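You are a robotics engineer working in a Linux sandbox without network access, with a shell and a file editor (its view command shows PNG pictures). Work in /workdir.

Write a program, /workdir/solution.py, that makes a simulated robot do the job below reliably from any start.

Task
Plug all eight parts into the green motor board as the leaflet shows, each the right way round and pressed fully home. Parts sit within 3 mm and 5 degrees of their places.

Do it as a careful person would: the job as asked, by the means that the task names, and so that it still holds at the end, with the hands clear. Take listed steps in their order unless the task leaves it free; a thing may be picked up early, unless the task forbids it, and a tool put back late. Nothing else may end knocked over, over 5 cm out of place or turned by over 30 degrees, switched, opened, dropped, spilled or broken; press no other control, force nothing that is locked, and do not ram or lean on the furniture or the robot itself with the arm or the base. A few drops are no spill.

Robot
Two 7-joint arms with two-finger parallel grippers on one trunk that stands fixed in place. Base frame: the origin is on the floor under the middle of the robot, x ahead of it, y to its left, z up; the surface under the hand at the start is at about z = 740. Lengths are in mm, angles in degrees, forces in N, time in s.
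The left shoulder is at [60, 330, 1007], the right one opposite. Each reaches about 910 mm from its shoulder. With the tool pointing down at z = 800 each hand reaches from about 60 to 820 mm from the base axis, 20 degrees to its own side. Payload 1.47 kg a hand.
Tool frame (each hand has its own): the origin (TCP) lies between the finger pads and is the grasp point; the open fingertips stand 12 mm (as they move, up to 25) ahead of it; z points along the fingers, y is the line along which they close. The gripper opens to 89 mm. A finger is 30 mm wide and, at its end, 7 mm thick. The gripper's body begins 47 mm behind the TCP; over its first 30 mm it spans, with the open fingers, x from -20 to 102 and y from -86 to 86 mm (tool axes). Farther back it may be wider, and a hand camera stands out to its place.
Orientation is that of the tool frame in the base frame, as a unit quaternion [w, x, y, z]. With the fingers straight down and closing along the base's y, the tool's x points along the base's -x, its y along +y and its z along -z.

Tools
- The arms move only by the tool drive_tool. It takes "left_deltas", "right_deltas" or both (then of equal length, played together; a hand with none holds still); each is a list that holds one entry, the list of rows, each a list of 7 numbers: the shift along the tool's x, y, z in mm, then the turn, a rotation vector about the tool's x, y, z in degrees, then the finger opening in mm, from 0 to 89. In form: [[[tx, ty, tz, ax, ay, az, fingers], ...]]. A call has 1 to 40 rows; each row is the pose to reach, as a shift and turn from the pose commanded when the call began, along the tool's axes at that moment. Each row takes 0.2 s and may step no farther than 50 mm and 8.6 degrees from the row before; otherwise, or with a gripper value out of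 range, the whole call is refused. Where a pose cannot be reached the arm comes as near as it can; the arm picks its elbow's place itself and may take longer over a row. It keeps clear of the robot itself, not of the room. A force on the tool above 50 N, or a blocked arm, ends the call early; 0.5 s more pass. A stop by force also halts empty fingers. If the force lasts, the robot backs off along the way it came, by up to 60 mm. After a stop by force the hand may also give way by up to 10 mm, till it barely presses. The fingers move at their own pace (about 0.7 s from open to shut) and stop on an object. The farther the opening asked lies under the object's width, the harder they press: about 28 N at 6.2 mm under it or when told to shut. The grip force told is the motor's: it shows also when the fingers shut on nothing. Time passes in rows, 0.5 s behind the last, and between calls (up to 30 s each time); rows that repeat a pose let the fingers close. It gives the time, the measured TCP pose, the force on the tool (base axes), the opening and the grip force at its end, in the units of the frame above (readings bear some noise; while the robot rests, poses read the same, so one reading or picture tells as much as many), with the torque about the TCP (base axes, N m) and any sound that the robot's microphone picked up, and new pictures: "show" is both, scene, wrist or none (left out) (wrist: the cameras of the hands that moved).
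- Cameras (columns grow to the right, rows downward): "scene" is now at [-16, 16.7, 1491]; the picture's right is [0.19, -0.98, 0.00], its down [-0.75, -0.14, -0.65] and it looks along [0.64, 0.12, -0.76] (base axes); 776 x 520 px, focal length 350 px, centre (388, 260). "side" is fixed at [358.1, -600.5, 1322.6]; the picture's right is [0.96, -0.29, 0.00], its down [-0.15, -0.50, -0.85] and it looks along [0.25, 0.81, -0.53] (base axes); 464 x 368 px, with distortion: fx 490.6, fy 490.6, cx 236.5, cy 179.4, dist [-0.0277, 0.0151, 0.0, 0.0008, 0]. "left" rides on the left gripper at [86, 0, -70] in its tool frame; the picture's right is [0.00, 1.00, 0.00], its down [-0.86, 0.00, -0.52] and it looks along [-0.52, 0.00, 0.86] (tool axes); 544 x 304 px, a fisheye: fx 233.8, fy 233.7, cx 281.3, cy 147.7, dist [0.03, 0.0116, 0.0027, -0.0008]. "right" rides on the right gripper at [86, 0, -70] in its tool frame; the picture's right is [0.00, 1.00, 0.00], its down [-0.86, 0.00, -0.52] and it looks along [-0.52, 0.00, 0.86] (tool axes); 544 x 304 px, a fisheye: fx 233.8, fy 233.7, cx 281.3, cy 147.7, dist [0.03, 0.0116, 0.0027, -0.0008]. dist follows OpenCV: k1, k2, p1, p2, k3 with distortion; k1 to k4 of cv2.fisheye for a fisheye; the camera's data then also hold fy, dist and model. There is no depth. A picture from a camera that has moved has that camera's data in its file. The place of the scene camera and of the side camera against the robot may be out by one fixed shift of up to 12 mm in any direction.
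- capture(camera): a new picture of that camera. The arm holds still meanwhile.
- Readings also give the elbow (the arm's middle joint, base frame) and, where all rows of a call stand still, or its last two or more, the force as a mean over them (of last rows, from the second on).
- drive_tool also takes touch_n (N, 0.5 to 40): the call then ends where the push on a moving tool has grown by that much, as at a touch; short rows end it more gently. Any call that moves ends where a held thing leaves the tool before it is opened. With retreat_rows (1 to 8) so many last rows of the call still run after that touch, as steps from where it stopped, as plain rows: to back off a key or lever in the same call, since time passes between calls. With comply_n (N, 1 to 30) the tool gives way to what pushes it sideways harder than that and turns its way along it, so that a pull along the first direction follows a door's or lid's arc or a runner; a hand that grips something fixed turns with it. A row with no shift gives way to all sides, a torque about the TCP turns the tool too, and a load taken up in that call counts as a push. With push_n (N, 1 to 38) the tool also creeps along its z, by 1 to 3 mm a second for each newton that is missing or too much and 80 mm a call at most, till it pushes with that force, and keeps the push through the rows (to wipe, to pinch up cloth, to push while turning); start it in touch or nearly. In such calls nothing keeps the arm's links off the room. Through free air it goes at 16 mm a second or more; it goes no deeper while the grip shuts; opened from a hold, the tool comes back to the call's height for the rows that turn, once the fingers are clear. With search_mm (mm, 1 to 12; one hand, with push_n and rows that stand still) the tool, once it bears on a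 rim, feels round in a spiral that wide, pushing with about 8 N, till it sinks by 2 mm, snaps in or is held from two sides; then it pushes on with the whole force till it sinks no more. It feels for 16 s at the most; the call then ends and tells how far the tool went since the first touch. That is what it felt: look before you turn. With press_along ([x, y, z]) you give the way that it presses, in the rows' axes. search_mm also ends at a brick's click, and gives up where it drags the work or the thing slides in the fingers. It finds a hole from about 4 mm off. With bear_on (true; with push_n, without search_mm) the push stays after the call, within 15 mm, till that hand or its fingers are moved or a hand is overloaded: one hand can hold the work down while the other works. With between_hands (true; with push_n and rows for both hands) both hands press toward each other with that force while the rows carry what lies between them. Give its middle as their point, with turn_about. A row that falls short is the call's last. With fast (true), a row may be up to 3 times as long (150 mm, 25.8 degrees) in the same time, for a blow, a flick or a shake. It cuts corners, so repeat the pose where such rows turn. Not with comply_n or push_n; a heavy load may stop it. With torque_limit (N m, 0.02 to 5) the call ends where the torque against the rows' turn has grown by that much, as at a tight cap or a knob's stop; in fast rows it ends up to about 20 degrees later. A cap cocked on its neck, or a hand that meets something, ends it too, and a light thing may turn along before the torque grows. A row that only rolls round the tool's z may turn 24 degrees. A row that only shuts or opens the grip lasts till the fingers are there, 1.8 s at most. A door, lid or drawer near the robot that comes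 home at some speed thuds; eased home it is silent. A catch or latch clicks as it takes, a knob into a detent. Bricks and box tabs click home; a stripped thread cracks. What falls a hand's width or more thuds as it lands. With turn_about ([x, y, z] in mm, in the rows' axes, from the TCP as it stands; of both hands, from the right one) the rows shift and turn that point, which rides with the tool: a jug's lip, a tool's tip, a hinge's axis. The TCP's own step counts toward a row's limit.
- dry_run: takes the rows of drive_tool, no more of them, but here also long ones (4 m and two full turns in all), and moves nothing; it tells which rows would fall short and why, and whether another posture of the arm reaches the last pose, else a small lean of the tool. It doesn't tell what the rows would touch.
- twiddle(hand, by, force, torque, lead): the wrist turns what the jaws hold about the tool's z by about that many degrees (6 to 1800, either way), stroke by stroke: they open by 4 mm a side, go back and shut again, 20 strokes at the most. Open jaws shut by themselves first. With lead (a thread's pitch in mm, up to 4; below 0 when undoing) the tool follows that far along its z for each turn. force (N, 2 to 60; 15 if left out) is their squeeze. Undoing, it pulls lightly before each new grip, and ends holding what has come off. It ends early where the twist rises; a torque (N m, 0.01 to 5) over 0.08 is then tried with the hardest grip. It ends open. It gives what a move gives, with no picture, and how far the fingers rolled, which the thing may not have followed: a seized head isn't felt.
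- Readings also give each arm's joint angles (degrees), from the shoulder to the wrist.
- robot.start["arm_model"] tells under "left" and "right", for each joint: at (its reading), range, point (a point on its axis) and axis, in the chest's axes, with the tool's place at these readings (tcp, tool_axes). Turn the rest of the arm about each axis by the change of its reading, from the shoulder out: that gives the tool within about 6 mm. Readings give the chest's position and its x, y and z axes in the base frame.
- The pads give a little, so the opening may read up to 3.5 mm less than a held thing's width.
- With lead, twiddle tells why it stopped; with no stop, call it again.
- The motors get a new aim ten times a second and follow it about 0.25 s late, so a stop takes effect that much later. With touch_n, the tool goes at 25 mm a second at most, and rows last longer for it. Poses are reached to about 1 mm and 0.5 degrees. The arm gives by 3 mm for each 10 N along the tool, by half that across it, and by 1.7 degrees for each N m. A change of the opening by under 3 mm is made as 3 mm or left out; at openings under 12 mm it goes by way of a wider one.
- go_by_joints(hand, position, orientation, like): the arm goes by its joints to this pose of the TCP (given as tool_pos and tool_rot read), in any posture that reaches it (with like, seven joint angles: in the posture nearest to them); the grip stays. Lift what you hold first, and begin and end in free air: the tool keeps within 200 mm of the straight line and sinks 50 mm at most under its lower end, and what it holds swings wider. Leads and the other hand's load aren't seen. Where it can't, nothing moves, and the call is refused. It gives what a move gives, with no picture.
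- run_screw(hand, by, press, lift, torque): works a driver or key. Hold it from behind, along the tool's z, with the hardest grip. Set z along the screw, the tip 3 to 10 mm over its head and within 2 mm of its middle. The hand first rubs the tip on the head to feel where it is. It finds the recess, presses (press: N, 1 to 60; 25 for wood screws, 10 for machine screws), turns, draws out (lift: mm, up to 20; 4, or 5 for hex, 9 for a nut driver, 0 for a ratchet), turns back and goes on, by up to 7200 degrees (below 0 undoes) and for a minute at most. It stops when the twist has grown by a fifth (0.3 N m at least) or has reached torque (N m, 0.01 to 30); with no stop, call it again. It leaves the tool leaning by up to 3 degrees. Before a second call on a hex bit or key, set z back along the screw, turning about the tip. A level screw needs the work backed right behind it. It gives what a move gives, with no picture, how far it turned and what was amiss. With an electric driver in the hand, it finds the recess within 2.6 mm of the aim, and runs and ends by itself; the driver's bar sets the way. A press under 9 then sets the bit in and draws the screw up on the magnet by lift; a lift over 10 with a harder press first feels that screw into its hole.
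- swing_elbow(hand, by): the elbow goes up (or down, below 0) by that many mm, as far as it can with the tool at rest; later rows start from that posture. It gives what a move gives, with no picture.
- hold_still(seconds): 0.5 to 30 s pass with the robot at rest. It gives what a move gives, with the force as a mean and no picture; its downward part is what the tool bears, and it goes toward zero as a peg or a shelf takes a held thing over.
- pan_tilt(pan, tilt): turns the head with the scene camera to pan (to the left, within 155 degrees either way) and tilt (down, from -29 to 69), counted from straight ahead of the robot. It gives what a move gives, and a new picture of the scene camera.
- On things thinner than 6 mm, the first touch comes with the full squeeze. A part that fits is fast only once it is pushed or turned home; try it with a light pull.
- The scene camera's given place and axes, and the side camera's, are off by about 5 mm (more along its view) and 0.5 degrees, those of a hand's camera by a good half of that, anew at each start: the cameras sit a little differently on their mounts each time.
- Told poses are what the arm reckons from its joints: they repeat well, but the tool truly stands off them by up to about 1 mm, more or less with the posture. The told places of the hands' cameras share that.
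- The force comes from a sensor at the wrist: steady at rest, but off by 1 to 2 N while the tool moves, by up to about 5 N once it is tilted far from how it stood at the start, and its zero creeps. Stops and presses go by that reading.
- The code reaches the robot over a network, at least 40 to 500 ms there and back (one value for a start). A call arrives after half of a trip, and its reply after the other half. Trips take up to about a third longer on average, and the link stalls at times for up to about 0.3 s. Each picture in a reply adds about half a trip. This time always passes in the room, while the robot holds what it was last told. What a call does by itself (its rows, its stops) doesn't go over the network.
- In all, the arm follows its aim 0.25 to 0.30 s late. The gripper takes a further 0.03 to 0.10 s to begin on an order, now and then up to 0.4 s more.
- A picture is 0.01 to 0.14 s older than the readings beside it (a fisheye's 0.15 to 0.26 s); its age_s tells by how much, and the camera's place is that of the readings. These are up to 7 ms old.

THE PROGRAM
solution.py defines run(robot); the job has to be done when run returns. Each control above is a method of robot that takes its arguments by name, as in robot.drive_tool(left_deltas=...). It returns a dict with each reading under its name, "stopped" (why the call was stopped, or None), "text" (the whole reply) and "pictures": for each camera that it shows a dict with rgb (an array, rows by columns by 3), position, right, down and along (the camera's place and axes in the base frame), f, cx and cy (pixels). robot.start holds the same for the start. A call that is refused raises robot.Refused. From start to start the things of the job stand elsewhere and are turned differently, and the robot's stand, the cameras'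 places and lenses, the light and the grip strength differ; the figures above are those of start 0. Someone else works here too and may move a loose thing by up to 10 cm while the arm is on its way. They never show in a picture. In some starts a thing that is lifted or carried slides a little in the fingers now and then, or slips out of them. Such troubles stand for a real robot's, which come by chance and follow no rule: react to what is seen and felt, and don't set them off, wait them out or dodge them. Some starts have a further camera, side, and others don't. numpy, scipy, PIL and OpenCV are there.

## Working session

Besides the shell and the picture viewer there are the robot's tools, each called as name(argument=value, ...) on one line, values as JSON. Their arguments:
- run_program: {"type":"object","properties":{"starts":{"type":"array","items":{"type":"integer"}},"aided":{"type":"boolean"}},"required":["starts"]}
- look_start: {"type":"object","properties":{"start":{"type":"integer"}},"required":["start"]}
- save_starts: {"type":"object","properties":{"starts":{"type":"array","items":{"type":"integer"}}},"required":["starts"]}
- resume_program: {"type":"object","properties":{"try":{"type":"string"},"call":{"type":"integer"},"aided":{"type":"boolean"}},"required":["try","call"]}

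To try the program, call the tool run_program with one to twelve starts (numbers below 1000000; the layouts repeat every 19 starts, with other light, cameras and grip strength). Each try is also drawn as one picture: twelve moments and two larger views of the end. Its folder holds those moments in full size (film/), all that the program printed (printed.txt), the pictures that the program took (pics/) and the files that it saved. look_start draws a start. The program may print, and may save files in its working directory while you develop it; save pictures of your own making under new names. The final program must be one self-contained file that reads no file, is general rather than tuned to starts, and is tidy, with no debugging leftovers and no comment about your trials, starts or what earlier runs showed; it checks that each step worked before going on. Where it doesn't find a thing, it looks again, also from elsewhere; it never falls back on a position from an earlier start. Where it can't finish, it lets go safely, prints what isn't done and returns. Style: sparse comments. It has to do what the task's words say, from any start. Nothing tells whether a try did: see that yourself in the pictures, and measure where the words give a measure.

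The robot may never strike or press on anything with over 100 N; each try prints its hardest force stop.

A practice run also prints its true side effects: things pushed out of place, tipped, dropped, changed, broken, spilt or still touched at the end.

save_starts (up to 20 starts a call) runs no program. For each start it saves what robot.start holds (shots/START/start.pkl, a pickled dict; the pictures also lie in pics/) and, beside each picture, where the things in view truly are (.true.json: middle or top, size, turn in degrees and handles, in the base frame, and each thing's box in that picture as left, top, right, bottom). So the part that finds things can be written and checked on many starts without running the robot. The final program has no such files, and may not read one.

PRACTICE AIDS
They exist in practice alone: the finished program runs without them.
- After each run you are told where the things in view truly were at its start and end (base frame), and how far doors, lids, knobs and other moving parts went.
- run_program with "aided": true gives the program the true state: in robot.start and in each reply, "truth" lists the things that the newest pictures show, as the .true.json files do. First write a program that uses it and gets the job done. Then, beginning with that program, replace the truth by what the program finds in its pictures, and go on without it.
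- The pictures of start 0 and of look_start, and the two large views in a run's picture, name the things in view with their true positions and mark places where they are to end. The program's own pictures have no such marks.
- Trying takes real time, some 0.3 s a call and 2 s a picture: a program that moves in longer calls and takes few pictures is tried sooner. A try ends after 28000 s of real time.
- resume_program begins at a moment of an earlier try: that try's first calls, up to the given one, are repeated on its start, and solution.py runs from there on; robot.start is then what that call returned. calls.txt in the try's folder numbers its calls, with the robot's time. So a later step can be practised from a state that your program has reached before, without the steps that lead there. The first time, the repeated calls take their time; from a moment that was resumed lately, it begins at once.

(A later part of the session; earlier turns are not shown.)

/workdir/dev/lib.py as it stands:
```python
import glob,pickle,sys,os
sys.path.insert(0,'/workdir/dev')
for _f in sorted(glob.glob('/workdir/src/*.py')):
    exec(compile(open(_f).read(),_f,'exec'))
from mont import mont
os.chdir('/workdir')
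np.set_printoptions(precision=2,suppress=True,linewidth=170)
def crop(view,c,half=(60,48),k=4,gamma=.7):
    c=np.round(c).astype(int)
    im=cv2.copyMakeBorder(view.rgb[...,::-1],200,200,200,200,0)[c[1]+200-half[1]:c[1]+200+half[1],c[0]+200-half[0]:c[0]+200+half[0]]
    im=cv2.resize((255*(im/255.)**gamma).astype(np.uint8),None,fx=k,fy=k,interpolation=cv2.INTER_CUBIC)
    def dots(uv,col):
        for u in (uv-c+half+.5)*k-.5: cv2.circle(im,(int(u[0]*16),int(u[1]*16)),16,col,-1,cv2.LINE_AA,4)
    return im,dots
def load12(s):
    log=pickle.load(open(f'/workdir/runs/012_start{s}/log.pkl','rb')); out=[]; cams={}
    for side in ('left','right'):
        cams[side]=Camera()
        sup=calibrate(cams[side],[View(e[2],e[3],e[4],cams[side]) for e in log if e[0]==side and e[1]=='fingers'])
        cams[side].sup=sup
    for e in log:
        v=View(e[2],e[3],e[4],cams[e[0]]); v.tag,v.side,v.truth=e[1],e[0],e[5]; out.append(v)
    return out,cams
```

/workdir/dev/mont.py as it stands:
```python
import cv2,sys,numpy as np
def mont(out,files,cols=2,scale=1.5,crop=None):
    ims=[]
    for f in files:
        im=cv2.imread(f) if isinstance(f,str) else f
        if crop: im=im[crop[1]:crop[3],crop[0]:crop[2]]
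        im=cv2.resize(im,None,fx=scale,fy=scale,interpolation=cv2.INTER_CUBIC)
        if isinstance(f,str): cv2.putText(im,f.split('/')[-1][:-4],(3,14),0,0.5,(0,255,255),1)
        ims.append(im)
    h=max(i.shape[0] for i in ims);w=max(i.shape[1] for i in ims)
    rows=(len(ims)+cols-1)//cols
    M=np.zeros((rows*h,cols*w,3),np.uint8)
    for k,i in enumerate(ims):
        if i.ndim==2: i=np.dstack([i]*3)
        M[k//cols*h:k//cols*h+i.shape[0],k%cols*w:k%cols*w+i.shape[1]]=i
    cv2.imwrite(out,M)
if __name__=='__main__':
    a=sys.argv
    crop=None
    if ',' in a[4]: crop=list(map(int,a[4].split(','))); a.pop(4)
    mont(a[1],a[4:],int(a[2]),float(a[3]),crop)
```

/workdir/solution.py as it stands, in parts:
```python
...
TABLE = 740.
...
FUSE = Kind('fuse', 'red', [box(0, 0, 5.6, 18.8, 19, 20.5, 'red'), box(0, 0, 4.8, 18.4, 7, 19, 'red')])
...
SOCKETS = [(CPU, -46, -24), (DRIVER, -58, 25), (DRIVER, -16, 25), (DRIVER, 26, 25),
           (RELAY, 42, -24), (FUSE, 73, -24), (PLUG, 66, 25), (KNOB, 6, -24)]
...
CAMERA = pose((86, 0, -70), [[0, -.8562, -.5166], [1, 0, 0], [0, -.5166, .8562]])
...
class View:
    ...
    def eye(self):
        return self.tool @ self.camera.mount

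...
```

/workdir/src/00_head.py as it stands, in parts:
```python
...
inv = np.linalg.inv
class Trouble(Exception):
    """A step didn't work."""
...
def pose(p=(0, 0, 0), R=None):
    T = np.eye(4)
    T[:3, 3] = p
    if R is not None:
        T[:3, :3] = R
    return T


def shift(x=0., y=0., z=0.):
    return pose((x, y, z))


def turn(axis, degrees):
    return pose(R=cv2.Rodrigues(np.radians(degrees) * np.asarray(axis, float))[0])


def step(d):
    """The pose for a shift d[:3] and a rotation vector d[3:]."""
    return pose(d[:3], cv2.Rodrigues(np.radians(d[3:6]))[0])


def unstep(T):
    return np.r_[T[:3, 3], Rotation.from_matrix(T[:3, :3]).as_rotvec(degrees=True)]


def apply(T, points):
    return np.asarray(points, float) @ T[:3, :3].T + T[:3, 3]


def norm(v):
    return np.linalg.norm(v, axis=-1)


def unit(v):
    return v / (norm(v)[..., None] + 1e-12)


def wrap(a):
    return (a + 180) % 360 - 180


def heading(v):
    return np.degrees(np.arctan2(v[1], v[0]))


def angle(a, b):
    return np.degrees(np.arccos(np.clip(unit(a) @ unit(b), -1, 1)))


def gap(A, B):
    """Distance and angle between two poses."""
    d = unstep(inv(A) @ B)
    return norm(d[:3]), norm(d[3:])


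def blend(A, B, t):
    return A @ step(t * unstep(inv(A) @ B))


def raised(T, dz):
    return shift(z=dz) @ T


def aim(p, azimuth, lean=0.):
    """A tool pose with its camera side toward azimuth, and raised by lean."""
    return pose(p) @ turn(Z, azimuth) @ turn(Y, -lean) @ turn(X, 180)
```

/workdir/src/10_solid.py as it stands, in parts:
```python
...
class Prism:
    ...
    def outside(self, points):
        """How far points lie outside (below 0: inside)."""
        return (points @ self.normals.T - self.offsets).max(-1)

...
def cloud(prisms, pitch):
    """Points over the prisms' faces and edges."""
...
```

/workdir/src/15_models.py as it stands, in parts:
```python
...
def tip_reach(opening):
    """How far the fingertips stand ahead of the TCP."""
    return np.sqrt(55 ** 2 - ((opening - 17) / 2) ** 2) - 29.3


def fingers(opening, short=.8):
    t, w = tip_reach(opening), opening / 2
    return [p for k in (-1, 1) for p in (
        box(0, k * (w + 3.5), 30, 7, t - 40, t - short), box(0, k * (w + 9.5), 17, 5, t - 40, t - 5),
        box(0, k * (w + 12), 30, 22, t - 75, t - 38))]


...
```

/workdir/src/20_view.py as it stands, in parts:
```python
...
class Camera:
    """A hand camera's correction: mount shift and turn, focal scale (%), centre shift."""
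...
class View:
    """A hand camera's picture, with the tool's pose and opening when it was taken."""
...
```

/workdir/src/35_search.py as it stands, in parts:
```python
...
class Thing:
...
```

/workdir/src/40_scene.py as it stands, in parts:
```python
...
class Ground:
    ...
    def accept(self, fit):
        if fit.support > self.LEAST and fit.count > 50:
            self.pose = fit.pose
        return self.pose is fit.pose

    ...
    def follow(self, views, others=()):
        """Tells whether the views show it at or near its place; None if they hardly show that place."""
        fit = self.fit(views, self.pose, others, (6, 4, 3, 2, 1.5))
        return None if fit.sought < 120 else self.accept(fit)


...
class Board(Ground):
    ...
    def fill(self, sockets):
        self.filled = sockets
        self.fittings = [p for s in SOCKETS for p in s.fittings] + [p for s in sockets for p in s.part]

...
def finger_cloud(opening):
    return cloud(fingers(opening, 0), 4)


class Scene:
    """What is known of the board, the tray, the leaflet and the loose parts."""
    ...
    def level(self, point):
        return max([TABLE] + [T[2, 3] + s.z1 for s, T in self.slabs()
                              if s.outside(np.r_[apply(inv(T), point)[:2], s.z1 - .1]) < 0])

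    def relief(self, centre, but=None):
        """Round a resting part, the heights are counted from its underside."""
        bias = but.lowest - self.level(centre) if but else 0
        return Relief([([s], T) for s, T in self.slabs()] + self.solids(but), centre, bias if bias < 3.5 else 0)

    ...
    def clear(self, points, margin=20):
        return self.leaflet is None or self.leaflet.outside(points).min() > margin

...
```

```bash
cd /workdir; cat runs/009_start17/printed.txt | cut -c1-190 | head -120
```

```text
== processor module
[-0.2 -0.7  0.3 -0.  -0.4  0.3] 0.9
grip 24.0
   over rel [ 0.4 -0.2  6.9 -0.7  0.2 -0.2] hand [ 0.7  0.4 -0.6 -0.4] 0.73 250 [-0.1 -0.1 -0.1]
   over rel [ 0.7 -0.   6.   0.3 -0.4 -0.3] hand [ 0.9  0.4 -0.8 -0.2] 0.8 251 [-0.2 -0.1 -0.1]
   touch 0.9 [0.  0.  0.8] stopped in row 11 (left hand): the force on the tool changed by as much as was asked; the commanded pose now lies on the row's line, as far along as the tool got
   touch rel [ 0.4 -0.1  0.9 -0.3 -0.3 -0.4] hand [ 1.1  0.5 -1.1  0.4] 0.75 235 [-0.  -0.   0.6]
    ([492.0, 202.0, 777.0], -15.0, 0, [767.0, 788.0], ([543.0, 213.0, 759.0], -15.0))
   push 8 -0.5 [-1.9 -0.3  6.7] None []
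   push 16 -0.6 [-6.2  0.8 15.5] None []
   push 24 -0.7 [-10.3   2.   22.9] None []
   push 32 -4.7 [-14.4   2.9  29.6] None []
   push 38 -5.9 [-17.1   4.1  37. ] None []
clock: 38.2
left_tool_pos: [491.5, 200.8, 791.1]
left_tool_rot: [-0.004, 0.991, -0.135, 0.001]
left_wrist_force: [-17.4, 4.2, 38.0]
left_mean force: [-17.06, 4.13, 37.04]
left_still pressing with: 38
left_moment: [0.05, 0.39, 0.07]
left_gripper_width: 24.0
left_grasp_force: 28.0
left_joint angles: [8.3, 13.8, 8.4, 132.6, -4.5, 33.7, 4.7]
left_elbow: [178.0, 304.9, 1279.0]
right_tool_pos: [348.6, -399.9, 999.9]
right_tool_rot: [0.001, 0.0, 1.0, 0.0]
right_wrist_force: [-0.3, -0.2, 0.2]
right_mean force: [-0.25, -0.02, 0.2]
right_moment: [0.04, -0.03, 0.01]
right_gripper_width: 88.7
right_grasp_force: 0.1
right_joint angles: [55.4, -60.9, -46.7, 139.7, -39.5, 90.9, -152.6]
right_elbow: [-43.9, -547.9, 1181.1]
left joints allow a turn about the tool's z of: [220.0, -220.0]
chest position: [-0.9, -0.1, 1007.0]
chest axes: [[1.0, 0.0, 0.001], [0.0, 1.0, 0.0002], [-0.001, -0.0002, 1.0]]
head p
['stopped', 'text', 'clock', 'left_tool_pos', 'left_tool_rot', 'left_wrist_force', 'left_mean force', 'left_still pressing with', 'left_moment', 'left_gripper_width', 'left_grasp_force', 'le
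    ([491.0, 201.0, 774.0], -15.0, 7, [760.0, 787.0], ([542.0, 213.0, 759.0], -15.0)) socket [491.6 200.8 766.9]
== motor driver
[ 0.1 -1.   1.9  0.1 -0.2  0.2] 0.88
grip 20.1
   over rel [ 0.   0.9  6.7  1.1  1.2 -0.8] hand [-0.4  0.1  0.4  0.9] 0.68 176 [-0.1  0.  -0. ]
   over rel [-0.3 -0.2  6.3 -1.1  0.5  0.4] hand [-0.3  0.1  0.1 -0. ] 0.7 181 [-0.2 -0.2  0.1]
   touch 1.4 [-0.5 -0.3  0.1] stopped in row 10 (left hand): the force on the tool changed by as much as was asked; the commanded pose now lies on the row's line, as far along as the tool go
   touch rel [-0.6 -0.4  1.4 -2.3  0.3 -0.4] hand [-0.4  0.  -0.1 -2.1] 0.64 166 [-0.2 -0.2 -0. ]
    ([492.0, 251.0, 778.0], -14.0, 1, [766.0, 790.0], ([542.0, 213.0, 759.0], -15.0))
   push 8 -0.1 [-3.6 -0.   7.5] None []
   push 16 -1.7 [-6.5  0.3 14.9] None []
   push 24 -5.4 [-9.3  1.2 21.4] None []
   push 32 -5.8 [-13.2   1.1  30.6] None []
   push 38 -6.1 [-16.1   1.3  37.1] None []
    ([493.0, 252.0, 771.0], -15.0, 0, [760.0, 783.0], ([542.0, 213.0, 759.0], -15.0)) socket [492.4 250.6 766.6]
== motor driver
ERR Refused('it found no way there; nothing moved')
== motor driver
ERR Refused('it found no way there; nothing moved')
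== relay
[-1.  -1.   0.9 -0.   0.7 -0.7] 0.95
grip 21.9
   over rel [ 0.4  0.1  5.9 -0.7  0.1  0.1] hand [ 0.3  0.   1.5 -0.4] 0.91 304 [-0.  -0.3 -0.1]
   over rel [ 0.4 -0.4  5.6  0.2 -0.7  0.1] hand [ 0.3 -0.1  1.5 -0.4] 0.86 288 [-0.3 -0.1 -0.5]
   touch 0.7 [ 0.1 -0.5  0.6] stopped in row 11 (left hand): the force on the tool changed by as much as was asked; the commanded pose now lies on the row's line, as far along as the tool go
   touch rel [-0.3 -0.5  0.6  0.3 -0.  -0.1] hand [ 0.3 -0.1  1.6 -0.4] 0.88 302 [-0.1 -0.5  0.5]
    ([577.0, 178.0, 781.0], -15.0, 1, [766.0, 796.0], ([542.0, 213.0, 759.0], -15.0))
   push 8 -0.5 [-3.4 -0.3  6.9] None []
   push 16 -2.1 [-7.2  0.4 14.5] None []
   push 24 -5.4 [-10.7   0.9  21.9] None []
   push 32 -5.6 [-15.1   1.5  31.1] None []
   push 38 -5.9 [-18.4   1.5  37.4] None []
    ([577.0, 179.0, 775.0], -15.0, 0, [760.0, 790.0], ([542.0, 213.0, 759.0], -15.0)) socket [575.8 177.3 766.8]
== fuse
[-0.9  0.3 -0.2 -0.1  0.  -0.1] 0.9
grip 18.9
   over rel [-0.2 -0.5  6.1  0.3 -6.2  0.1] hand [-0.7 -0.1  0.4  5.8] 0.72 101 [-0.3 -0.1  0.2]
   over rel [-0.5  0.   6.3 -0.6  2.4 -0.5] hand [-0.6 -0.1  0.5  4.4] 0.89 94 [ 0.  -0.4  0.2]
   touch -2.3 [-0.1 -0.3  0.6] stopped in row 15 (left hand): the force on the tool changed by as much as was asked; the commanded pose now lies on the row's line, as far along as the tool g
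   touch rel [-0.3  0.2 -2.2 -0.4  0.3  0.1] hand [-0.2  0.2 -0.1  4.1] 0.57 85 [-0.1 -0.2  0.5]
    ([608.0, 170.0, 776.0], -15.0, 6, [766.0, 786.0], ([543.0, 213.0, 759.0], -15.0))
   push 8 -3.6 [-3.8  0.9  7.3] None []
   push 16 -8.2 [-6.5  1.2 13.4] None []
   push 24 -8.9 [-10.2   2.3  23.3] None []
   push 32 -12.6 [-11.    2.7  29.7] None []
   push 38 -18.2 [-11.4   2.6  35.2] None []
    ([607.0, 171.0, 770.0], -15.0, 0, [760.0, 780.0], ([543.0, 212.0, 759.0], -15.0)) socket [606.6 169.7 767.2]
== terminal plug
[-0.9  0.1  0.5 -0.3  0.  -0. ] 1.0
grip 21.9
   over rel [-1.3  0.2  6.7  0.3 -2.1  0.6] hand [-0.7  0.2  0.7  1.4] 0.79 138 [-0.5 -0.2 -0.1]
   over rel [ 0.9 -0.1  6.2  0.3 -1.4  0.2] hand [-0.   0.2  0.3  2.5] 0.68 140 [-0.6  0.  -0.1]
   touch -0.8 [-0.3 -0.5  0.2] stopped in row 13 (left hand): the force on the tool changed by as much as was asked; the commanded pose now lies on the row's line, as far along as the tool g
   touch rel [-0.9 -0.4 -1.2  0.3  0.3 -0.8] hand [-0.4  0.2  0.7  2. ] 0.66 130 [-0.3 -0.3 -0.1]
    ([613.0, 219.0, 777.0], -16.0, 3, [766.0, 788.0], ([543.0, 212.0, 759.0], -15.0))
   push 8 -2.2 [-4.2  0.5  7.3] None []
   push 16 -4.2 [-8.4  1.5 14.6] None []
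   push 24 -6.9 [-11.9   2.4  22.3] None []
   push 32 -6.9 [-17.1   3.6  32. ] None []
   push 38 -18.3 [-11.9   2.1  31.3] None []
    ([613.0, 220.0, 771.0], -16.0, 0, [760.0, 781.0], ([543.0, 212.0, 759.0], -15.0)) socket [612.8 218.3 767.3]
== speed knob
[-1.5 -0.8  0.6  0.  -0.  -1.5] 0.94
grip 18.0
   over rel [ 0.7 -0.1  7.9  0.4 -0.3  0.3] hand [-0.4  0.3  0.1  0.5] 0.91 285 [-0.6 -0.2  0.2]
   over rel [-0.3 -0.5  5.8  0.3  0.1 -0.2] hand [-0.4  0.3  0.1  0.5] 0.88 267 [-0.6 -0.2  0.1]
   touch -1.3 [-0.5 -0.4  0.1] stopped in row 14 (left hand): the force on the tool changed by as much as was asked; the commanded pose now lies on the row's line, as far along as the tool g
   touch rel [ 0.1 -0.9 -1.2 -0.5 -0.1 -0.2] hand [-0.5  0.3  0.2  0.3] 0.85 293 [-0.6 -0.4  0.2]
    ([543.0, 188.0, 785.0], 93.0, 1, [776.0, 794.0], ([543.0, 212.0, 759.0], -15.0))
   push 8 -1.3 [-4.2  0.1  8.1] None []
   push 16 -11.3 [-5.8  0.1 11.4] None []
   push 24 -12.1 [-11.2   0.6  22.9] None []
   push 32 -23.2 [-12.5   0.9  25.9] None []
   push 38 -23.3 [-16.9   1.   37.5] None []
    ([543.0, 188.0, 775.0], 93.0, 0, [766.0, 783.0], ([543.0, 212.0, 759.0], -15.0)) socket [541.8 186.4 777.3]
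```

```bash
cd /workdir; export OMP_NUM_THREADS=1 OPENBLAS_NUM_THREADS=1
sed -i 's/return None if fit.sought < 120 else/return None if fit.sought < 80 else/; s/fit.count > 50:/fit.count > 35:/' src/40_scene.py
cat > src/45_reach.py <<'E'


# ---------------------------------------------------------------- the arms

CRUISE = TABLE + 58


class Chain:
    """An arm's kinematics."""
    EASY = np.array([0., 25, 0, 115, 0, 50, 0])

    def __init__(self, start, side):
        model = start['arm_model'][side]
        chest = pose(start['chest position'], np.transpose(start['chest axes']))
        self.at, (self.lo, self.hi) = np.array(model['at']), np.transpose(model['range'])
        self.points, self.axes = apply(chest, model['point']), unit(model['axis'] @ chest[:3, :3].T)
        self.tool = chest @ pose(model['tcp'], Rotation.from_matrix(np.transpose(model['tool_axes'])).as_matrix())
        self.shoulder = self.points[0]

    def forward(self, q):
        """The tool's pose, and each joint's point and axis."""
        T, points, axes = np.eye(4), [], []
        for p, a, d in zip(self.points, self.axes, q - self.at):
            points.append(apply(T, p))
            axes.append(T[:3, :3] @ a)
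            R = cv2.Rodrigues(np.radians(d) * a)[0]
            T = T @ pose(p - R @ p, R)
        return T @ self.tool, np.array(points), np.array(axes)

    def solve(self, goal):
        """Joint angles with the elbow up and well inside their ranges, or None."""
        wrist = apply(goal, (0, 0, -247)) - self.shoulder
        if norm(wrist) > 730:
            return None
        for roll in (0,) if goal[2, 2] < -.85 else (0, 35, -35):
            q = self.EASY.copy()
            q[0], q[2] = heading(wrist) * self.axes[0, 2], roll
            T, _, axes = self.forward(q)
            q[6] = np.clip(unstep(goal @ inv(T))[3:] @ axes[6], -150, 150)
            if self.converge(q, goal):
                return q
        return None

    def converge(self, q, goal):
        ease = np.array([1, 1, .15, 1, .7, 1, 1])
        for _ in range(25):
            T, points, axes = self.forward(q)
            error = np.r_[(goal[:3, 3] - T[:3, 3]) / 4, unstep(goal @ inv(T))[3:]]
            if norm(error) < .2:
                return ((q > self.lo + (12, 12, 12, 38, 12, 12, 20)).all() and (q < self.hi - 20).all()
                        and points[3:, 2].min() > TABLE + 90)
            J = np.c_[np.cross(axes, T[:3, 3] - points) * np.pi / 720, axes].T * ease
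            d = ease * (J.T @ np.linalg.solve(J @ J.T + .003 * np.eye(6), error))
            q += d * min(1, 25 / np.abs(d).max())
        return False


def to_station(T):
    """Position, swing away from straight down (a rotation vector's x and y), and spin."""
    swing = unit(np.cross(-Z, T[:3, 2])) * angle(-Z, T[:3, 2])
    return np.r_[T[:3, 3], swing[:2], heading((step([0, 0, 0, *-swing]) @ T)[:, 0])]


def from_station(s):
    return step([*s[:5], 0]) @ aim((0, 0, 0), s[5])
E
cat > src/50_arm.py <<'E'


class Arm:
    """An arm with its hand camera; held is the part between its fingers, posed in the tool's frame."""

    def __init__(self, robot, side, scene):
        self.robot, self.side, self.scene = robot, side, scene
        self.sign = 1 if side == 'left' else -1
        self.camera, self.chain = Camera(), Chain(robot.start, side)
        self.home = aim((300, self.sign * 450, 950), 0)
        self.grip, self.held, self.width = 89., None, 0.
        self.read(robot.start)

    def read(self, reply):
        w, x, y, z = reply[self.side + '_tool_rot']
        self.tool = pose(reply[self.side + '_tool_pos'], Rotation.from_quat([x, y, z, w]).as_matrix())
        self.force = np.array(reply[self.side + '_wrist_force'])
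        self.opening = reply[self.side + '_gripper_width']
        self.joints = np.array(reply[self.side + '_joint angles'])
        self.reply = reply
        if self.held and self.opening < max(self.width - 4, 2):
            kind, self.held = self.held.kind, None
            self.scene.hint = self.tool[:3, 3].copy()
            raise Trouble(f'the {kind.name} slipped out')

    def distance(self, point):
        return norm((point - self.chain.shoulder)[:2])

    def outward(self, point):
        return heading(point - self.chain.shoulder)

    def reaches(self, T):
        hand = apply(T, HAND_CLOUD)
        return hand[:, 2].min() > CRUISE - 4 and self.scene.clear(hand) and self.chain.solve(T) is not None

    def follow(self, path, grip=None, pace=25., rest=0, **how):
        """Goes through the poses at pace mm a row; tells whether it got there without a stop."""
        self.grip = self.grip if grip is None else float(np.clip(grip, 0, 89))
        poses = []
        for A, B in zip([self.tool, *path], path):
            far, turned = gap(A, B)
            n = int(max(far / pace, turned / 7.5)) + 1
            poses += [blend(A, B, (k + 1) / n) for k in range(n)]
        poses += poses[-1:] * rest
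        while poses:
            rows = list(itertools.takewhile(lambda d: norm(d[3:]) < 170,
                                            (unstep(inv(self.tool) @ T) for T in poses[:40])))
            poses = poses[len(rows):]
            self.read(self.robot.drive_tool(
                **{self.side + '_deltas': [[[*map(float, d), self.grip] for d in rows]]}, **how))
            if self.reply['stopped'] or poses and np.any(np.array(gap(poses[0], self.tool)) > (pace + 9, 8.5)):
                return False
        far, turned = gap(path[-1], self.tool)
        return far < 3.5 and turned < 2.5

    def move(self, goal, **how):
        if not self.follow([goal], **how):
            raise Trouble(f'the {self.side} hand was held up ({self.reply["stopped"]})')

    def feel(self, goal, pace=2.):
        """Goes toward goal until it touches something; gives how far it stayed short."""
        self.follow([goal], pace=pace, touch_n=3.)
        return gap(self.tool, goal)[0] if self.reply['stopped'] else None

    def push(self, newtons, rows=5):
        """Presses straight down, giving way to the sides."""
        self.follow([self.tool], rest=rows - 1, push_n=newtons, comply_n=2., press_along=(-self.tool[2, :3]).tolist())

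    def open(self, opening):
        self.held = None
        self.follow([self.tool], grip=opening, rest=2)

    def look(self):
        self.follow([self.tool], rest=1, show='wrist')
        return View(self.reply['pictures'][self.side], self.tool, self.opening, self.camera)

    def jump(self, goal):
        x, y, z, w = Rotation.from_matrix(goal[:3, :3]).as_quat()
        like = self.chain.solve(goal)
        self.read(self.robot.go_by_joints(hand=self.side, position=goal[:3, 3].tolist(), orientation=[w, x, y, z],
                                          **({} if like is None else {'like': like.tolist()})))

    def lifted(self, T):
        """T, raised so far that the hand and its load pass over everything."""
        points = [p.corners for p in fingers(self.opening) + fingers(self.width if self.held else self.grip) + HAND]
        if self.held:
            points.append(apply(self.held.pose, self.held.kind.cloud))
        return raised(T, max(0, CRUISE - apply(T, np.concatenate(points))[:, 2].min()))

    def route(self, goal):
        """A low way to goal that keeps off the leaflet and turns the wrist the way its range allows."""
        target = self.chain.solve(goal)
        if target is None:
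            raise Trouble(f'a pose is out of the {self.side} hand\'s reach')
        spins = [to_station(self.chain.forward(q)[0])[5] for q in np.linspace(self.joints, target, 16)]
        a, b = to_station(self.tool), to_station(goal)
        b[5] += 360 * round((a[5] + wrap(np.diff(spins)).sum() - b[5]) / 360)
        aside = np.r_[450, (a[1:3] + b[1:3]) / 2]
        for stations in ([a, b], [a, np.r_[aside, a[3:]], np.r_[aside, b[3:]], b]):
            path = []
            for s, t in zip(stations, stations[1:]):
                n = int(max(norm(t[:3] - s[:3]) / 29, norm(t[3:] - s[3:]) / 7)) + 1
                path += [self.lifted(from_station(u)) for u in np.linspace(s, t, n + 1)[1:]]
            if all(self.scene.clear(apply(T, HAND_CLOUD), 8) for T in path):
                break
        return path

    def travel(self, goal, grip=None):
        """Goes up, across, and to goal or as near over it as is safe."""
        if self.lifted(self.tool)[2, 3] > self.tool[2, 3] + 2:
            self.move(self.lifted(self.tool), pace=12)
        self.grip = self.grip if grip is None else grip
        path = self.route(goal)
        if not self.follow(path, pace=35):
            self.move(raised(self.tool, max(0, TABLE + 160 - self.tool[2, 3])))
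            self.jump(raised(goal, max(0, TABLE + 160 - goal[2, 3])))
            self.move(path[-1])

    def park(self):
        if gap(self.tool, self.home)[0] > 10:
            self.travel(self.home)
            if np.abs(self.joints - self.chain.solve(self.home)).max() > 20:
                self.jump(self.home)

    def watch(self, point, azimuth, lean=0., distance=145.):
        """A picture of point, with the camera turned by azimuth from the outward way; None if out of reach."""
        outward = self.outward(point)
        T = aim((0, 0, 0), outward + azimuth, lean)
        T = pose(point - apply(T @ CAMERA, (0, 0, distance))) @ T
        for back in (0, 20, 40, 65, 90):
            goal = self.lifted(pose(turn(Z, outward)[:3, 0] * -back) @ T)
            if self.reaches(goal):
                self.travel(goal, 89)
                return self.look()
        return None

    def views(self, point, distance=145.):
        """Pictures of point from three sides, beginning with the side where the camera is."""
        way = -1 if wrap(heading(self.tool[:, 0]) - self.outward(point)) > 0 else 1
        views = []
        for azimuth, lean in ((-75, 0), (0, 20), (75, 0), (125, 0), (-125, 0)):
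            if len(views) < 3:
                views += filter(None, [self.watch(point, way * azimuth, lean, distance)])
        return views
E
cat > src/55_grips.py <<'E'


# ---------------------------------------------------------------- choosing grips

SLACK = 6.


class Grips:
    """The ways to hold a kind, as tool poses in its frame; those of a family are turned alike."""

    def __init__(self, kind):
        self.kind, self.families, rows = kind, [], []
        for (handle, axis, merit), side, roll in itertools.product(kind.handles, (1, -1), range(0, 360, 10)):
            ahead = turn(axis, roll)[:3, :3] @ (-Z if axis[2] == 0 else X)
            frame = pose((handle.lo + handle.hi) / 2, np.c_[np.cross(side * axis, ahead), side * axis, ahead])
            family = list(self.family(handle, frame, merit))
            if family:
                self.families.append(np.arange(len(family)) + len(rows))
                rows += family
        self.poses, self.width, self.merit, off_centre, low, high = map(np.array, zip(*rows))
        lean = np.degrees(np.arccos(np.clip(-self.poses[:, 2, 2], -1, 1)))
        self.seating = np.where((lean < 25) & (off_centre < 5.5), -.035 * lean - .03 * off_centre, -np.inf)
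        self.lower = (lean > 85) & (high < kind.split - 1)
        self.upper = (lean < 25) & (low > kind.split + 1)

    def family(self, handle, frame, merit):
        kind, back = self.kind, inv(frame)
        face, body, middle = apply(back, cloud([handle], 1)), apply(back, kind.cloud), apply(back, kind.middle)
        width = np.ptp(face[:, 1])
        face = face[face[:, 1] > width / 2 - .01][:, ::2]
        wider = body[np.abs(body[:, 1]) > width / 2 + .7][:, ::2]
        for x, z in itertools.product(np.arange(-21, 22, 1.5), face[:, 1].min() + np.arange(2.5, 15, 1)):
            pad = face[(np.abs(face[:, 0] - x) < 14.3) & (face[:, 1] < z - .9)]
            if len(pad) < 6 or ((np.abs(wider[:, 0] - x) < 16.5) & (wider[:, 1] < z + 1.3)).any():
                continue
            centre = pad.mean(0)
            overhang = np.clip(abs(centre[0] - x) - 11, 0, None)
            score = (min(norm(pad.std(0)) / 4.6, 1) + min((z - pad[:, 1].min()) / 7, 1) + .01 * z + merit
                     - .1 * overhang - .015 * (abs(x - middle[0]) + norm(centre - middle[::2])))
            tips = apply(frame, [(x - 15, 0, z), (x + 15, 0, z)])[:, 2]
            yield (frame @ shift(x, 0, z - tip_reach(width)), width, score,
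                   norm(apply(frame, (centre[0], 0, centre[1]))[:2]), tips.min(), tips.max())

    def options(self, arm, T, relief, among=True, steepest=36):
        """For each grip of a part at T: its merit there (-inf if it can't be had), and the tool's pose."""
        merit, best = np.full(len(self.poses), -np.inf), np.zeros_like(self.poses)
        among = np.broadcast_to(among, merit.shape)
        for spin, rows in itertools.product(self.kind.spins, self.families):
            rows = rows[among[rows]]
            tools = T @ spin @ self.poses[rows]
            if not len(rows) or angle(tools[0, :3, 2], -Z) > steepest:
                continue
            room = relief.room(tools, self.width[rows[0]] + SLACK)
            tool = tools[np.argmax(room + self.merit[rows])]
            if np.isfinite(room).any() and arm.reaches(tool) and arm.reaches(tool @ shift(z=-40)):
                twist = abs(wrap(heading(tool[:, 0]) - arm.outward(tool[:3, 3])))
                room -= .008 * angle(tool[:3, 2], -Z) + .004 * max(twist - 100, 0) + .0005 * twist
                better = room > merit[rows]
                merit[rows[better]], best[rows[better]] = room[better], tools[better]
        return merit, best

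    def leaders(self, merit, count):
        """The best grip of each of the best families."""
        best = [rows[merit[rows].argmax()] for rows in self.families]
        return sorted((i for i in best if np.isfinite(merit[i])), key=lambda i: -merit[i])[:count]

    def clash(self, giver, taker):
        """Whether two hands with these grips would meet, also while the taker looks from either side."""
        back = inv(self.poses[giver]) @ self.poses[taker]
        digits = finger_cloud(round(self.width[taker] + SLACK))
        for offset in (np.eye(4), *TAKER_VIEWS):
            for points, margin in ((digits, 1), (HAND_CLOUD, 10)):
                points = apply(back @ offset, points)
                if (any(p.outside(points).min() < margin for p in fingers(self.width[giver] + SLACK))
                        or any(p.outside(points).min() < 10 for p in HAND)):
                    return True
        return False


grips = functools.cache(Grips)
TAKER_VIEWS = shift(0, -40, -40), shift(0, 40, -40), shift(0, 0, -25)
ATTITUDES = np.array([from_station([0, 0, 0, *(tilt * turn(Z, way)[:2, 0]), spin])
                      for tilt in range(0, 91, 15) for way in range(0, 360, 20 if tilt else 360)
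                      for spin in range(0, 360, 20)])


def meeting(giver, taker, give, take):
    """A pose for a part in the air where two arms can have these grips on it, or None."""
    parts = ATTITUDES @ inv(take)
    strain = 0
    for arm, tools in ((giver, parts @ give), (taker, parts @ take)):
        strain += np.arccos(tools[:, :3, 2] @ unit(np.array([.45, -.5 * arm.sign, -.74]))) ** 2
        strain += .3 * np.clip(-tools[:, 2, 0], 0, 1) ** 2 - .1 * tools[:, 0, 0]
    for high, i in itertools.product((70, 110, 160), np.argsort(strain)[:40]):
        T = pose((430, 40 * giver.sign, TABLE + high), parts[i, :3, :3])
        needed = [(giver, T @ give), (taker, T @ take), (giver, T @ give @ shift(z=-70)),
                  (taker, T @ take @ shift(z=-170)), *((taker, T @ take @ v) for v in TAKER_VIEWS[:2])]
        if all(arm.reaches(tool) for arm, tool in needed):
            return T
    return None
E
cat > dev/t.py <<'E'
from lib import *
import time
class R: pass
for kind in KINDS:
    t0=time.time(); G=grips(kind); print(kind.name,len(G.poses),len(G.families),G.lower.sum(),G.upper.sum(),np.isfinite(G.seating).sum(),round(time.time()-t0,1))
def desc(G,i):
    T=G.poses[i]@shift(z=tip_reach(G.width[i])); return 'w%.0f tip%s z%s m%.2f'%(G.width[i],T[:3,3].round(1),T[:3,2].round(2),G.merit[i])
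for s in map(int,sys.argv[1:]):
    r=R(); r.start=pickle.load(open(f'shots/{s}/start.pkl','rb'))
    sc=Scene(); sc.board.pose,sc.tray.pose,L=pickle.load(open(f'dev/scene{s}.pkl','rb'))
    sc.loose=[Thing([k for k in KINDS if k.name==n][0],P) for n,P in L]
    arms=[Arm(r,x,sc) for x in ('left','right')]
    print('start',s)
    for n,sock in enumerate(SOCKETS):
        th=[t for t in sc.loose if t.kind is sock.kind]
        if not th: continue
        th=th[0]; G=grips(sock.kind); t0=time.time()
        S=sc.board.pose@sock.pose
        pick=[G.options(a,th.pose,sc.relief(th.middle,th))[0] for a in arms]
        seat=[G.options(a,raised(S,2),sc.relief(S[:3,3]),np.isfinite(G.seating))[0]+G.seating for a in arms]
        tot=[p+q+G.merit for p,q in zip(pick,seat)]
        print(' ',sock.kind.name[:6],'pick',[round((p+G.merit).max(),2) for p in pick],'seat',[round((p+G.merit).max(),2) for p in seat],'direct',[round(p.max(),2) for p in tot],desc(G,np.argmax(np.max(tot,0) if np.isfinite(tot).any() else np.max(pick,0)+G.merit)),round(time.time()-t0,1))
        if th.pose[2,2]<.5:
            for gi,ti in ((1,0),(0,1)):
                gs=G.leaders(np.where(G.lower,pick[gi]+G.merit,-np.inf),4); ts=G.leaders(np.where(G.upper,seat[ti]+G.merit,-np.inf),3)
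                for g in gs[:2]:
                  for t in ts[:2]:
                    t0=time.time(); cl=G.clash(g,t); M=None if cl else meeting(arms[gi],arms[ti],G.poses[g],G.poses[t])
                    print('      ',gi,desc(G,g),round(pick[gi][g],2),'|',desc(G,t),cl,M is not None and (M[2,3],(M@G.poses[g])[:3,2].round(1),(M@G.poses[t])[:3,2].round(1)),round(time.time()-t0,1))
        sc.loose.remove(th); sc.board.fill(sc.board.filled+[sock])
E
python3 dev/t.py 7 14
```

```text
processor module 27210 222 490 1582 782 2.7
motor driver 48168 198 1800 1096 5028 3.2
relay 49688 144 6764 3612 4620 3.2
fuse 68112 216 23660 1464 5288 3.9
terminal plug 49136 144 3126 1780 4876 3.0
speed knob 22352 72 1188 622 2758 1.3
start 7
  proces pick [np.float64(2.01), np.float64(2.02)] seat [np.float64(1.63), np.float64(-inf)] direct [np.float64(1.5), np.float64(-inf)] w24 tip[-3.   0.   4.5] z[ 0.  0. -1.] m1.75 0.7
  motor  pick [np.float64(1.99), np.float64(1.99)] seat [np.float64(2.03), np.float64(-inf)] direct [np.float64(1.85), np.float64(-inf)] w30 tip[0.  0.  0.5] z[ 0.  0. -1.] m2.02 1.2
  motor  pick [np.float64(2.0), np.float64(2.0)] seat [np.float64(2.03), np.float64(1.14)] direct [np.float64(1.89), np.float64(0.91)] w30 tip[0.  0.  0.5] z[ 0.  0. -1.] m2.02 1.2
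  motor  pick [np.float64(1.95), np.float64(1.95)] seat [np.float64(2.03), np.float64(1.58)] direct [np.float64(1.81), np.float64(1.44)] w13 tip[ 0.  -1.  11.8] z[ 0.  0. -1.] m1.97 1.2
  relay pick [np.float64(1.99), np.float64(1.96)] seat [np.float64(1.93), np.float64(1.47)] direct [np.float64(-inf), np.float64(-inf)] w22 tip[ 0.  -5.7 17. ] z[ 0. -1.  0.] m2.01 0.9
       1 w22 tip[ 0.  -4.7  2. ] z[ 0. -1.  0.] m1.69 -0.05 | w22 tip[ 0.   0.  19.8] z[ 0.  0. -1.] m1.87 False (np.float64(850.0), array([ 0.3,  0.7, -0.6]), array([ 0.2, -0.7, -0.7])) 0.2
       1 w22 tip[ 0.  -4.7  2. ] z[ 0. -1.  0.] m1.69 -0.05 | w22 tip[ 0.   0.  19.8] z[ 0.  0. -1.] m1.87 False (np.float64(850.0), array([ 0.3,  0.7, -0.6]), array([ 0.2, -0.7, -0.7])) 0.1
       1 w22 tip[0.  4.7 1.9] z[ 0.  1. -0.] m1.69 -0.05 | w22 tip[ 0.   0.  19.8] z[ 0.  0. -1.] m1.87 False (np.float64(850.0), array([ 0.3,  0.7, -0.6]), array([ 0.2, -0.7, -0.7])) 0.1
       1 w22 tip[0.  4.7 1.9] z[ 0.  1. -0.] m1.69 -0.05 | w22 tip[ 0.   0.  19.8] z[ 0.  0. -1.] m1.87 False (np.float64(850.0), array([ 0.3,  0.7, -0.6]), array([ 0.2, -0.7, -0.7])) 0.2
       0 w22 tip[ 0.  -4.7  2. ] z[ 0. -1.  0.] m1.69 -0.02 | w18 tip[ 0.7  0.  22.4] z[-0.17  0.   -0.98] m1.82 False (np.float64(850.0), array([ 0.4, -0.7, -0.5]), array([ 0.2,  0.7, -0.7])) 0.1
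       0 w22 tip[ 0.  -4.7  2. ] z[ 0. -1.  0.] m1.69 -0.02 | w18 tip[-0.7  0.  22.4] z[ 0.17  0.   -0.98] m1.82 False (np.float64(850.0), array([ 0.4, -0.7, -0.5]), array([ 0.2,  0.7, -0.7])) 0.1
       0 w22 tip[0.  4.7 1.9] z[ 0.  1. -0.] m1.69 -0.02 | w18 tip[ 0.7  0.  22.4] z[-0.17  0.   -0.98] m1.82 False (np.float64(850.0), array([ 0.4, -0.7, -0.5]), array([ 0.2,  0.7, -0.7])) 0.1
       0 w22 tip[0.  4.7 1.9] z[ 0.  1. -0.] m1.69 -0.02 | w18 tip[-0.7  0.  22.4] z[ 0.17  0.   -0.98] m1.82 False (np.float64(850.0), array([ 0.4, -0.7, -0.5]), array([ 0.2,  0.7, -0.7])) 0.1
  fuse pick [np.float64(1.63), np.float64(1.63)] seat [np.float64(2.02), np.float64(2.04)] direct [np.float64(-inf), np.float64(-inf)] w18 tip[ 0.8  0.  19.5] z[0.98 0.   0.17] m1.69 2.9
       1 w18 tip[ 2.1  0.  -3.2] z[1. 0. 0.] m0.73 -0.07 | w18 tip[ 0.  0. 14.] z[ 0.  0. -1.] m1.36 True False 0.0
       1 w18 tip[ 2.1  0.  -3.2] z[1. 0. 0.] m0.73 -0.07 | w18 tip[ 0.  0. 14.] z[ 0.  0. -1.] m1.36 False (np.float64(850.0), array([ 0.2,  0.7, -0.7]), array([ 0. , -0.7, -0.7])) 0.3
       1 w18 tip[-2.1  0.  -3.3] z[-1.  0. -0.] m0.73 -0.07 | w18 tip[ 0.  0. 14.] z[ 0.  0. -1.] m1.36 False (np.float64(850.0), array([ 0.2,  0.7, -0.7]), array([ 0. , -0.7, -0.7])) 0.3
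       1 w18 tip[-2.1  0.  -3.3] z[-1.  0. -0.] m0.73 -0.07 | w18 tip[ 0.  0. 14.] z[ 0.  0. -1.] m1.36 True False 0.0
       0 w18 tip[ 2.1  0.  -3.2] z[1. 0. 0.] m0.73 -0.08 | w18 tip[ 0.  0. 14.] z[ 0.  0. -1.] m1.36 False (np.float64(850.0), array([ 0.3, -0.7, -0.6]), array([ 0.2,  0.7, -0.7])) 0.2
       0 w18 tip[ 2.1  0.  -3.2] z[1. 0. 0.] m0.73 -0.08 | w18 tip[ 0.  0. 14.] z[ 0.  0. -1.] m1.36 False (np.float64(850.0), array([ 0.3, -0.7, -0.6]), array([ 0.2,  0.7, -0.7])) 0.1
       0 w18 tip[-2.1  0.  -3.3] z[-1.  0. -0.] m0.73 -0.08 | w18 tip[ 0.  0. 14.] z[ 0.  0. -1.] m1.36 False (np.float64(850.0), array([ 0.3, -0.7, -0.6]), array([ 0.2,  0.7, -0.7])) 0.1
       0 w18 tip[-2.1  0.  -3.3] z[-1.  0. -0.] m0.73 -0.08 | w18 tip[ 0.  0. 14.] z[ 0.  0. -1.] m1.36 False (np.float64(850.0), array([ 0.3, -0.7, -0.6]), array([ 0.2,  0.7, -0.7])) 0.2
  termin pick [np.float64(2.04), np.float64(2.05)] seat [np.float64(2.04), np.float64(2.05)] direct [np.float64(2.02), np.float64(2.02)] w15 tip[0. 0. 6.] z[ 0.  0. -1.] m2.06 1.7
  speed  pick [np.float64(1.99), np.float64(1.99)] seat [np.float64(1.97), np.float64(1.15)] direct [np.float64(1.97), np.float64(0.77)] w18 tip[0.  0.  1.5] z[ 0.  0. -1.] m1.99 6.1
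start 14
  proces pick [np.float64(2.01), np.float64(2.0)] seat [np.float64(1.64), np.float64(1.62)] direct [np.float64(1.43), np.float64(1.57)] w24 tip[0.  0.  4.5] z[ 0.  0. -1.] m1.66 0.7
  motor  pick [np.float64(-inf), np.float64(1.99)] seat [np.float64(2.04), np.float64(2.02)] direct [np.float64(-inf), np.float64(1.91)] w30 tip[0.  0.  2.5] z[ 0.  0. -1.] m2.00 1.5
  motor  pick [np.float64(1.87), np.float64(1.99)] seat [np.float64(2.04), np.float64(2.02)] direct [np.float64(1.27), np.float64(1.92)] w30 tip[0.  0.  2.5] z[ 0.  0. -1.] m2.00 1.5
  motor  pick [np.float64(1.75), np.float64(1.99)] seat [np.float64(2.04), np.float64(2.02)] direct [np.float64(0.51), np.float64(1.9)] w30 tip[0.  0.  2.5] z[ 0.  0. -1.] m2.00 1.5
  relay pick [np.float64(1.93), np.float64(1.94)] seat [np.float64(1.93), np.float64(1.94)] direct [np.float64(1.91), np.float64(1.93)] w22 tip[ 0.   0.  14.8] z[ 0.  0. -1.] m1.95 1.0
  fuse pick [np.float64(-inf), np.float64(-1.11)] seat [np.float64(2.03), np.float64(1.54)] direct [np.float64(-inf), np.float64(-inf)] w18 tip[-2.5  0.  -6.1] z[ 0.98  0.   -0.17] m-0.03 2.4
  termin pick [np.float64(1.84), np.float64(2.06)] seat [np.float64(2.04), np.float64(2.05)] direct [np.float64(0.94), np.float64(2.05)] w15 tip[0. 0. 6.] z[ 0.  0. -1.] m2.06 1.6
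  speed  pick [np.float64(1.67), np.float64(1.91)] seat [np.float64(1.98), np.float64(1.96)] direct [np.float64(1.23), np.float64(1.88)] w18 tip[0.  0.  2.5] z[ 0.  0. -1.] m1.91 6.0
```

```bash
cd /workdir; export OMP_NUM_THREADS=1 OPENBLAS_NUM_THREADS=1
cat > dev/t2.py <<'E'
from lib import *
class R: pass
s=14
r=R(); r.start=pickle.load(open(f'shots/{s}/start.pkl','rb'))
sc=Scene(); sc.board.pose,sc.tray.pose,L=pickle.load(open(f'dev/scene{s}.pkl','rb'))
sc.loose=[Thing([k for k in KINDS if k.name==n][0],P) for n,P in L if n in('fuse','terminal plug','speed knob')]
th=[t for t in sc.loose if t.kind is FUSE][0]
print(apply(inv(th.pose)@sc.tray.pose,sc.tray.fittings[0].corners))
print(th.lowest, sc.level(th.middle))
E
python3 dev/t2.py
```

```text
[[  1.93 -15.09  10.9 ]
 [  1.97 -23.24  13.29]
 [  2.24 -16.92  34.88]
 [  2.21  -8.76  32.49]
 [ -4.07 -15.09  10.98]
 [ -4.03 -23.25  13.37]
 [ -3.76 -16.92  34.96]
 [ -3.79  -8.76  32.57]]
754.0566790960996 754.8009697030191
```

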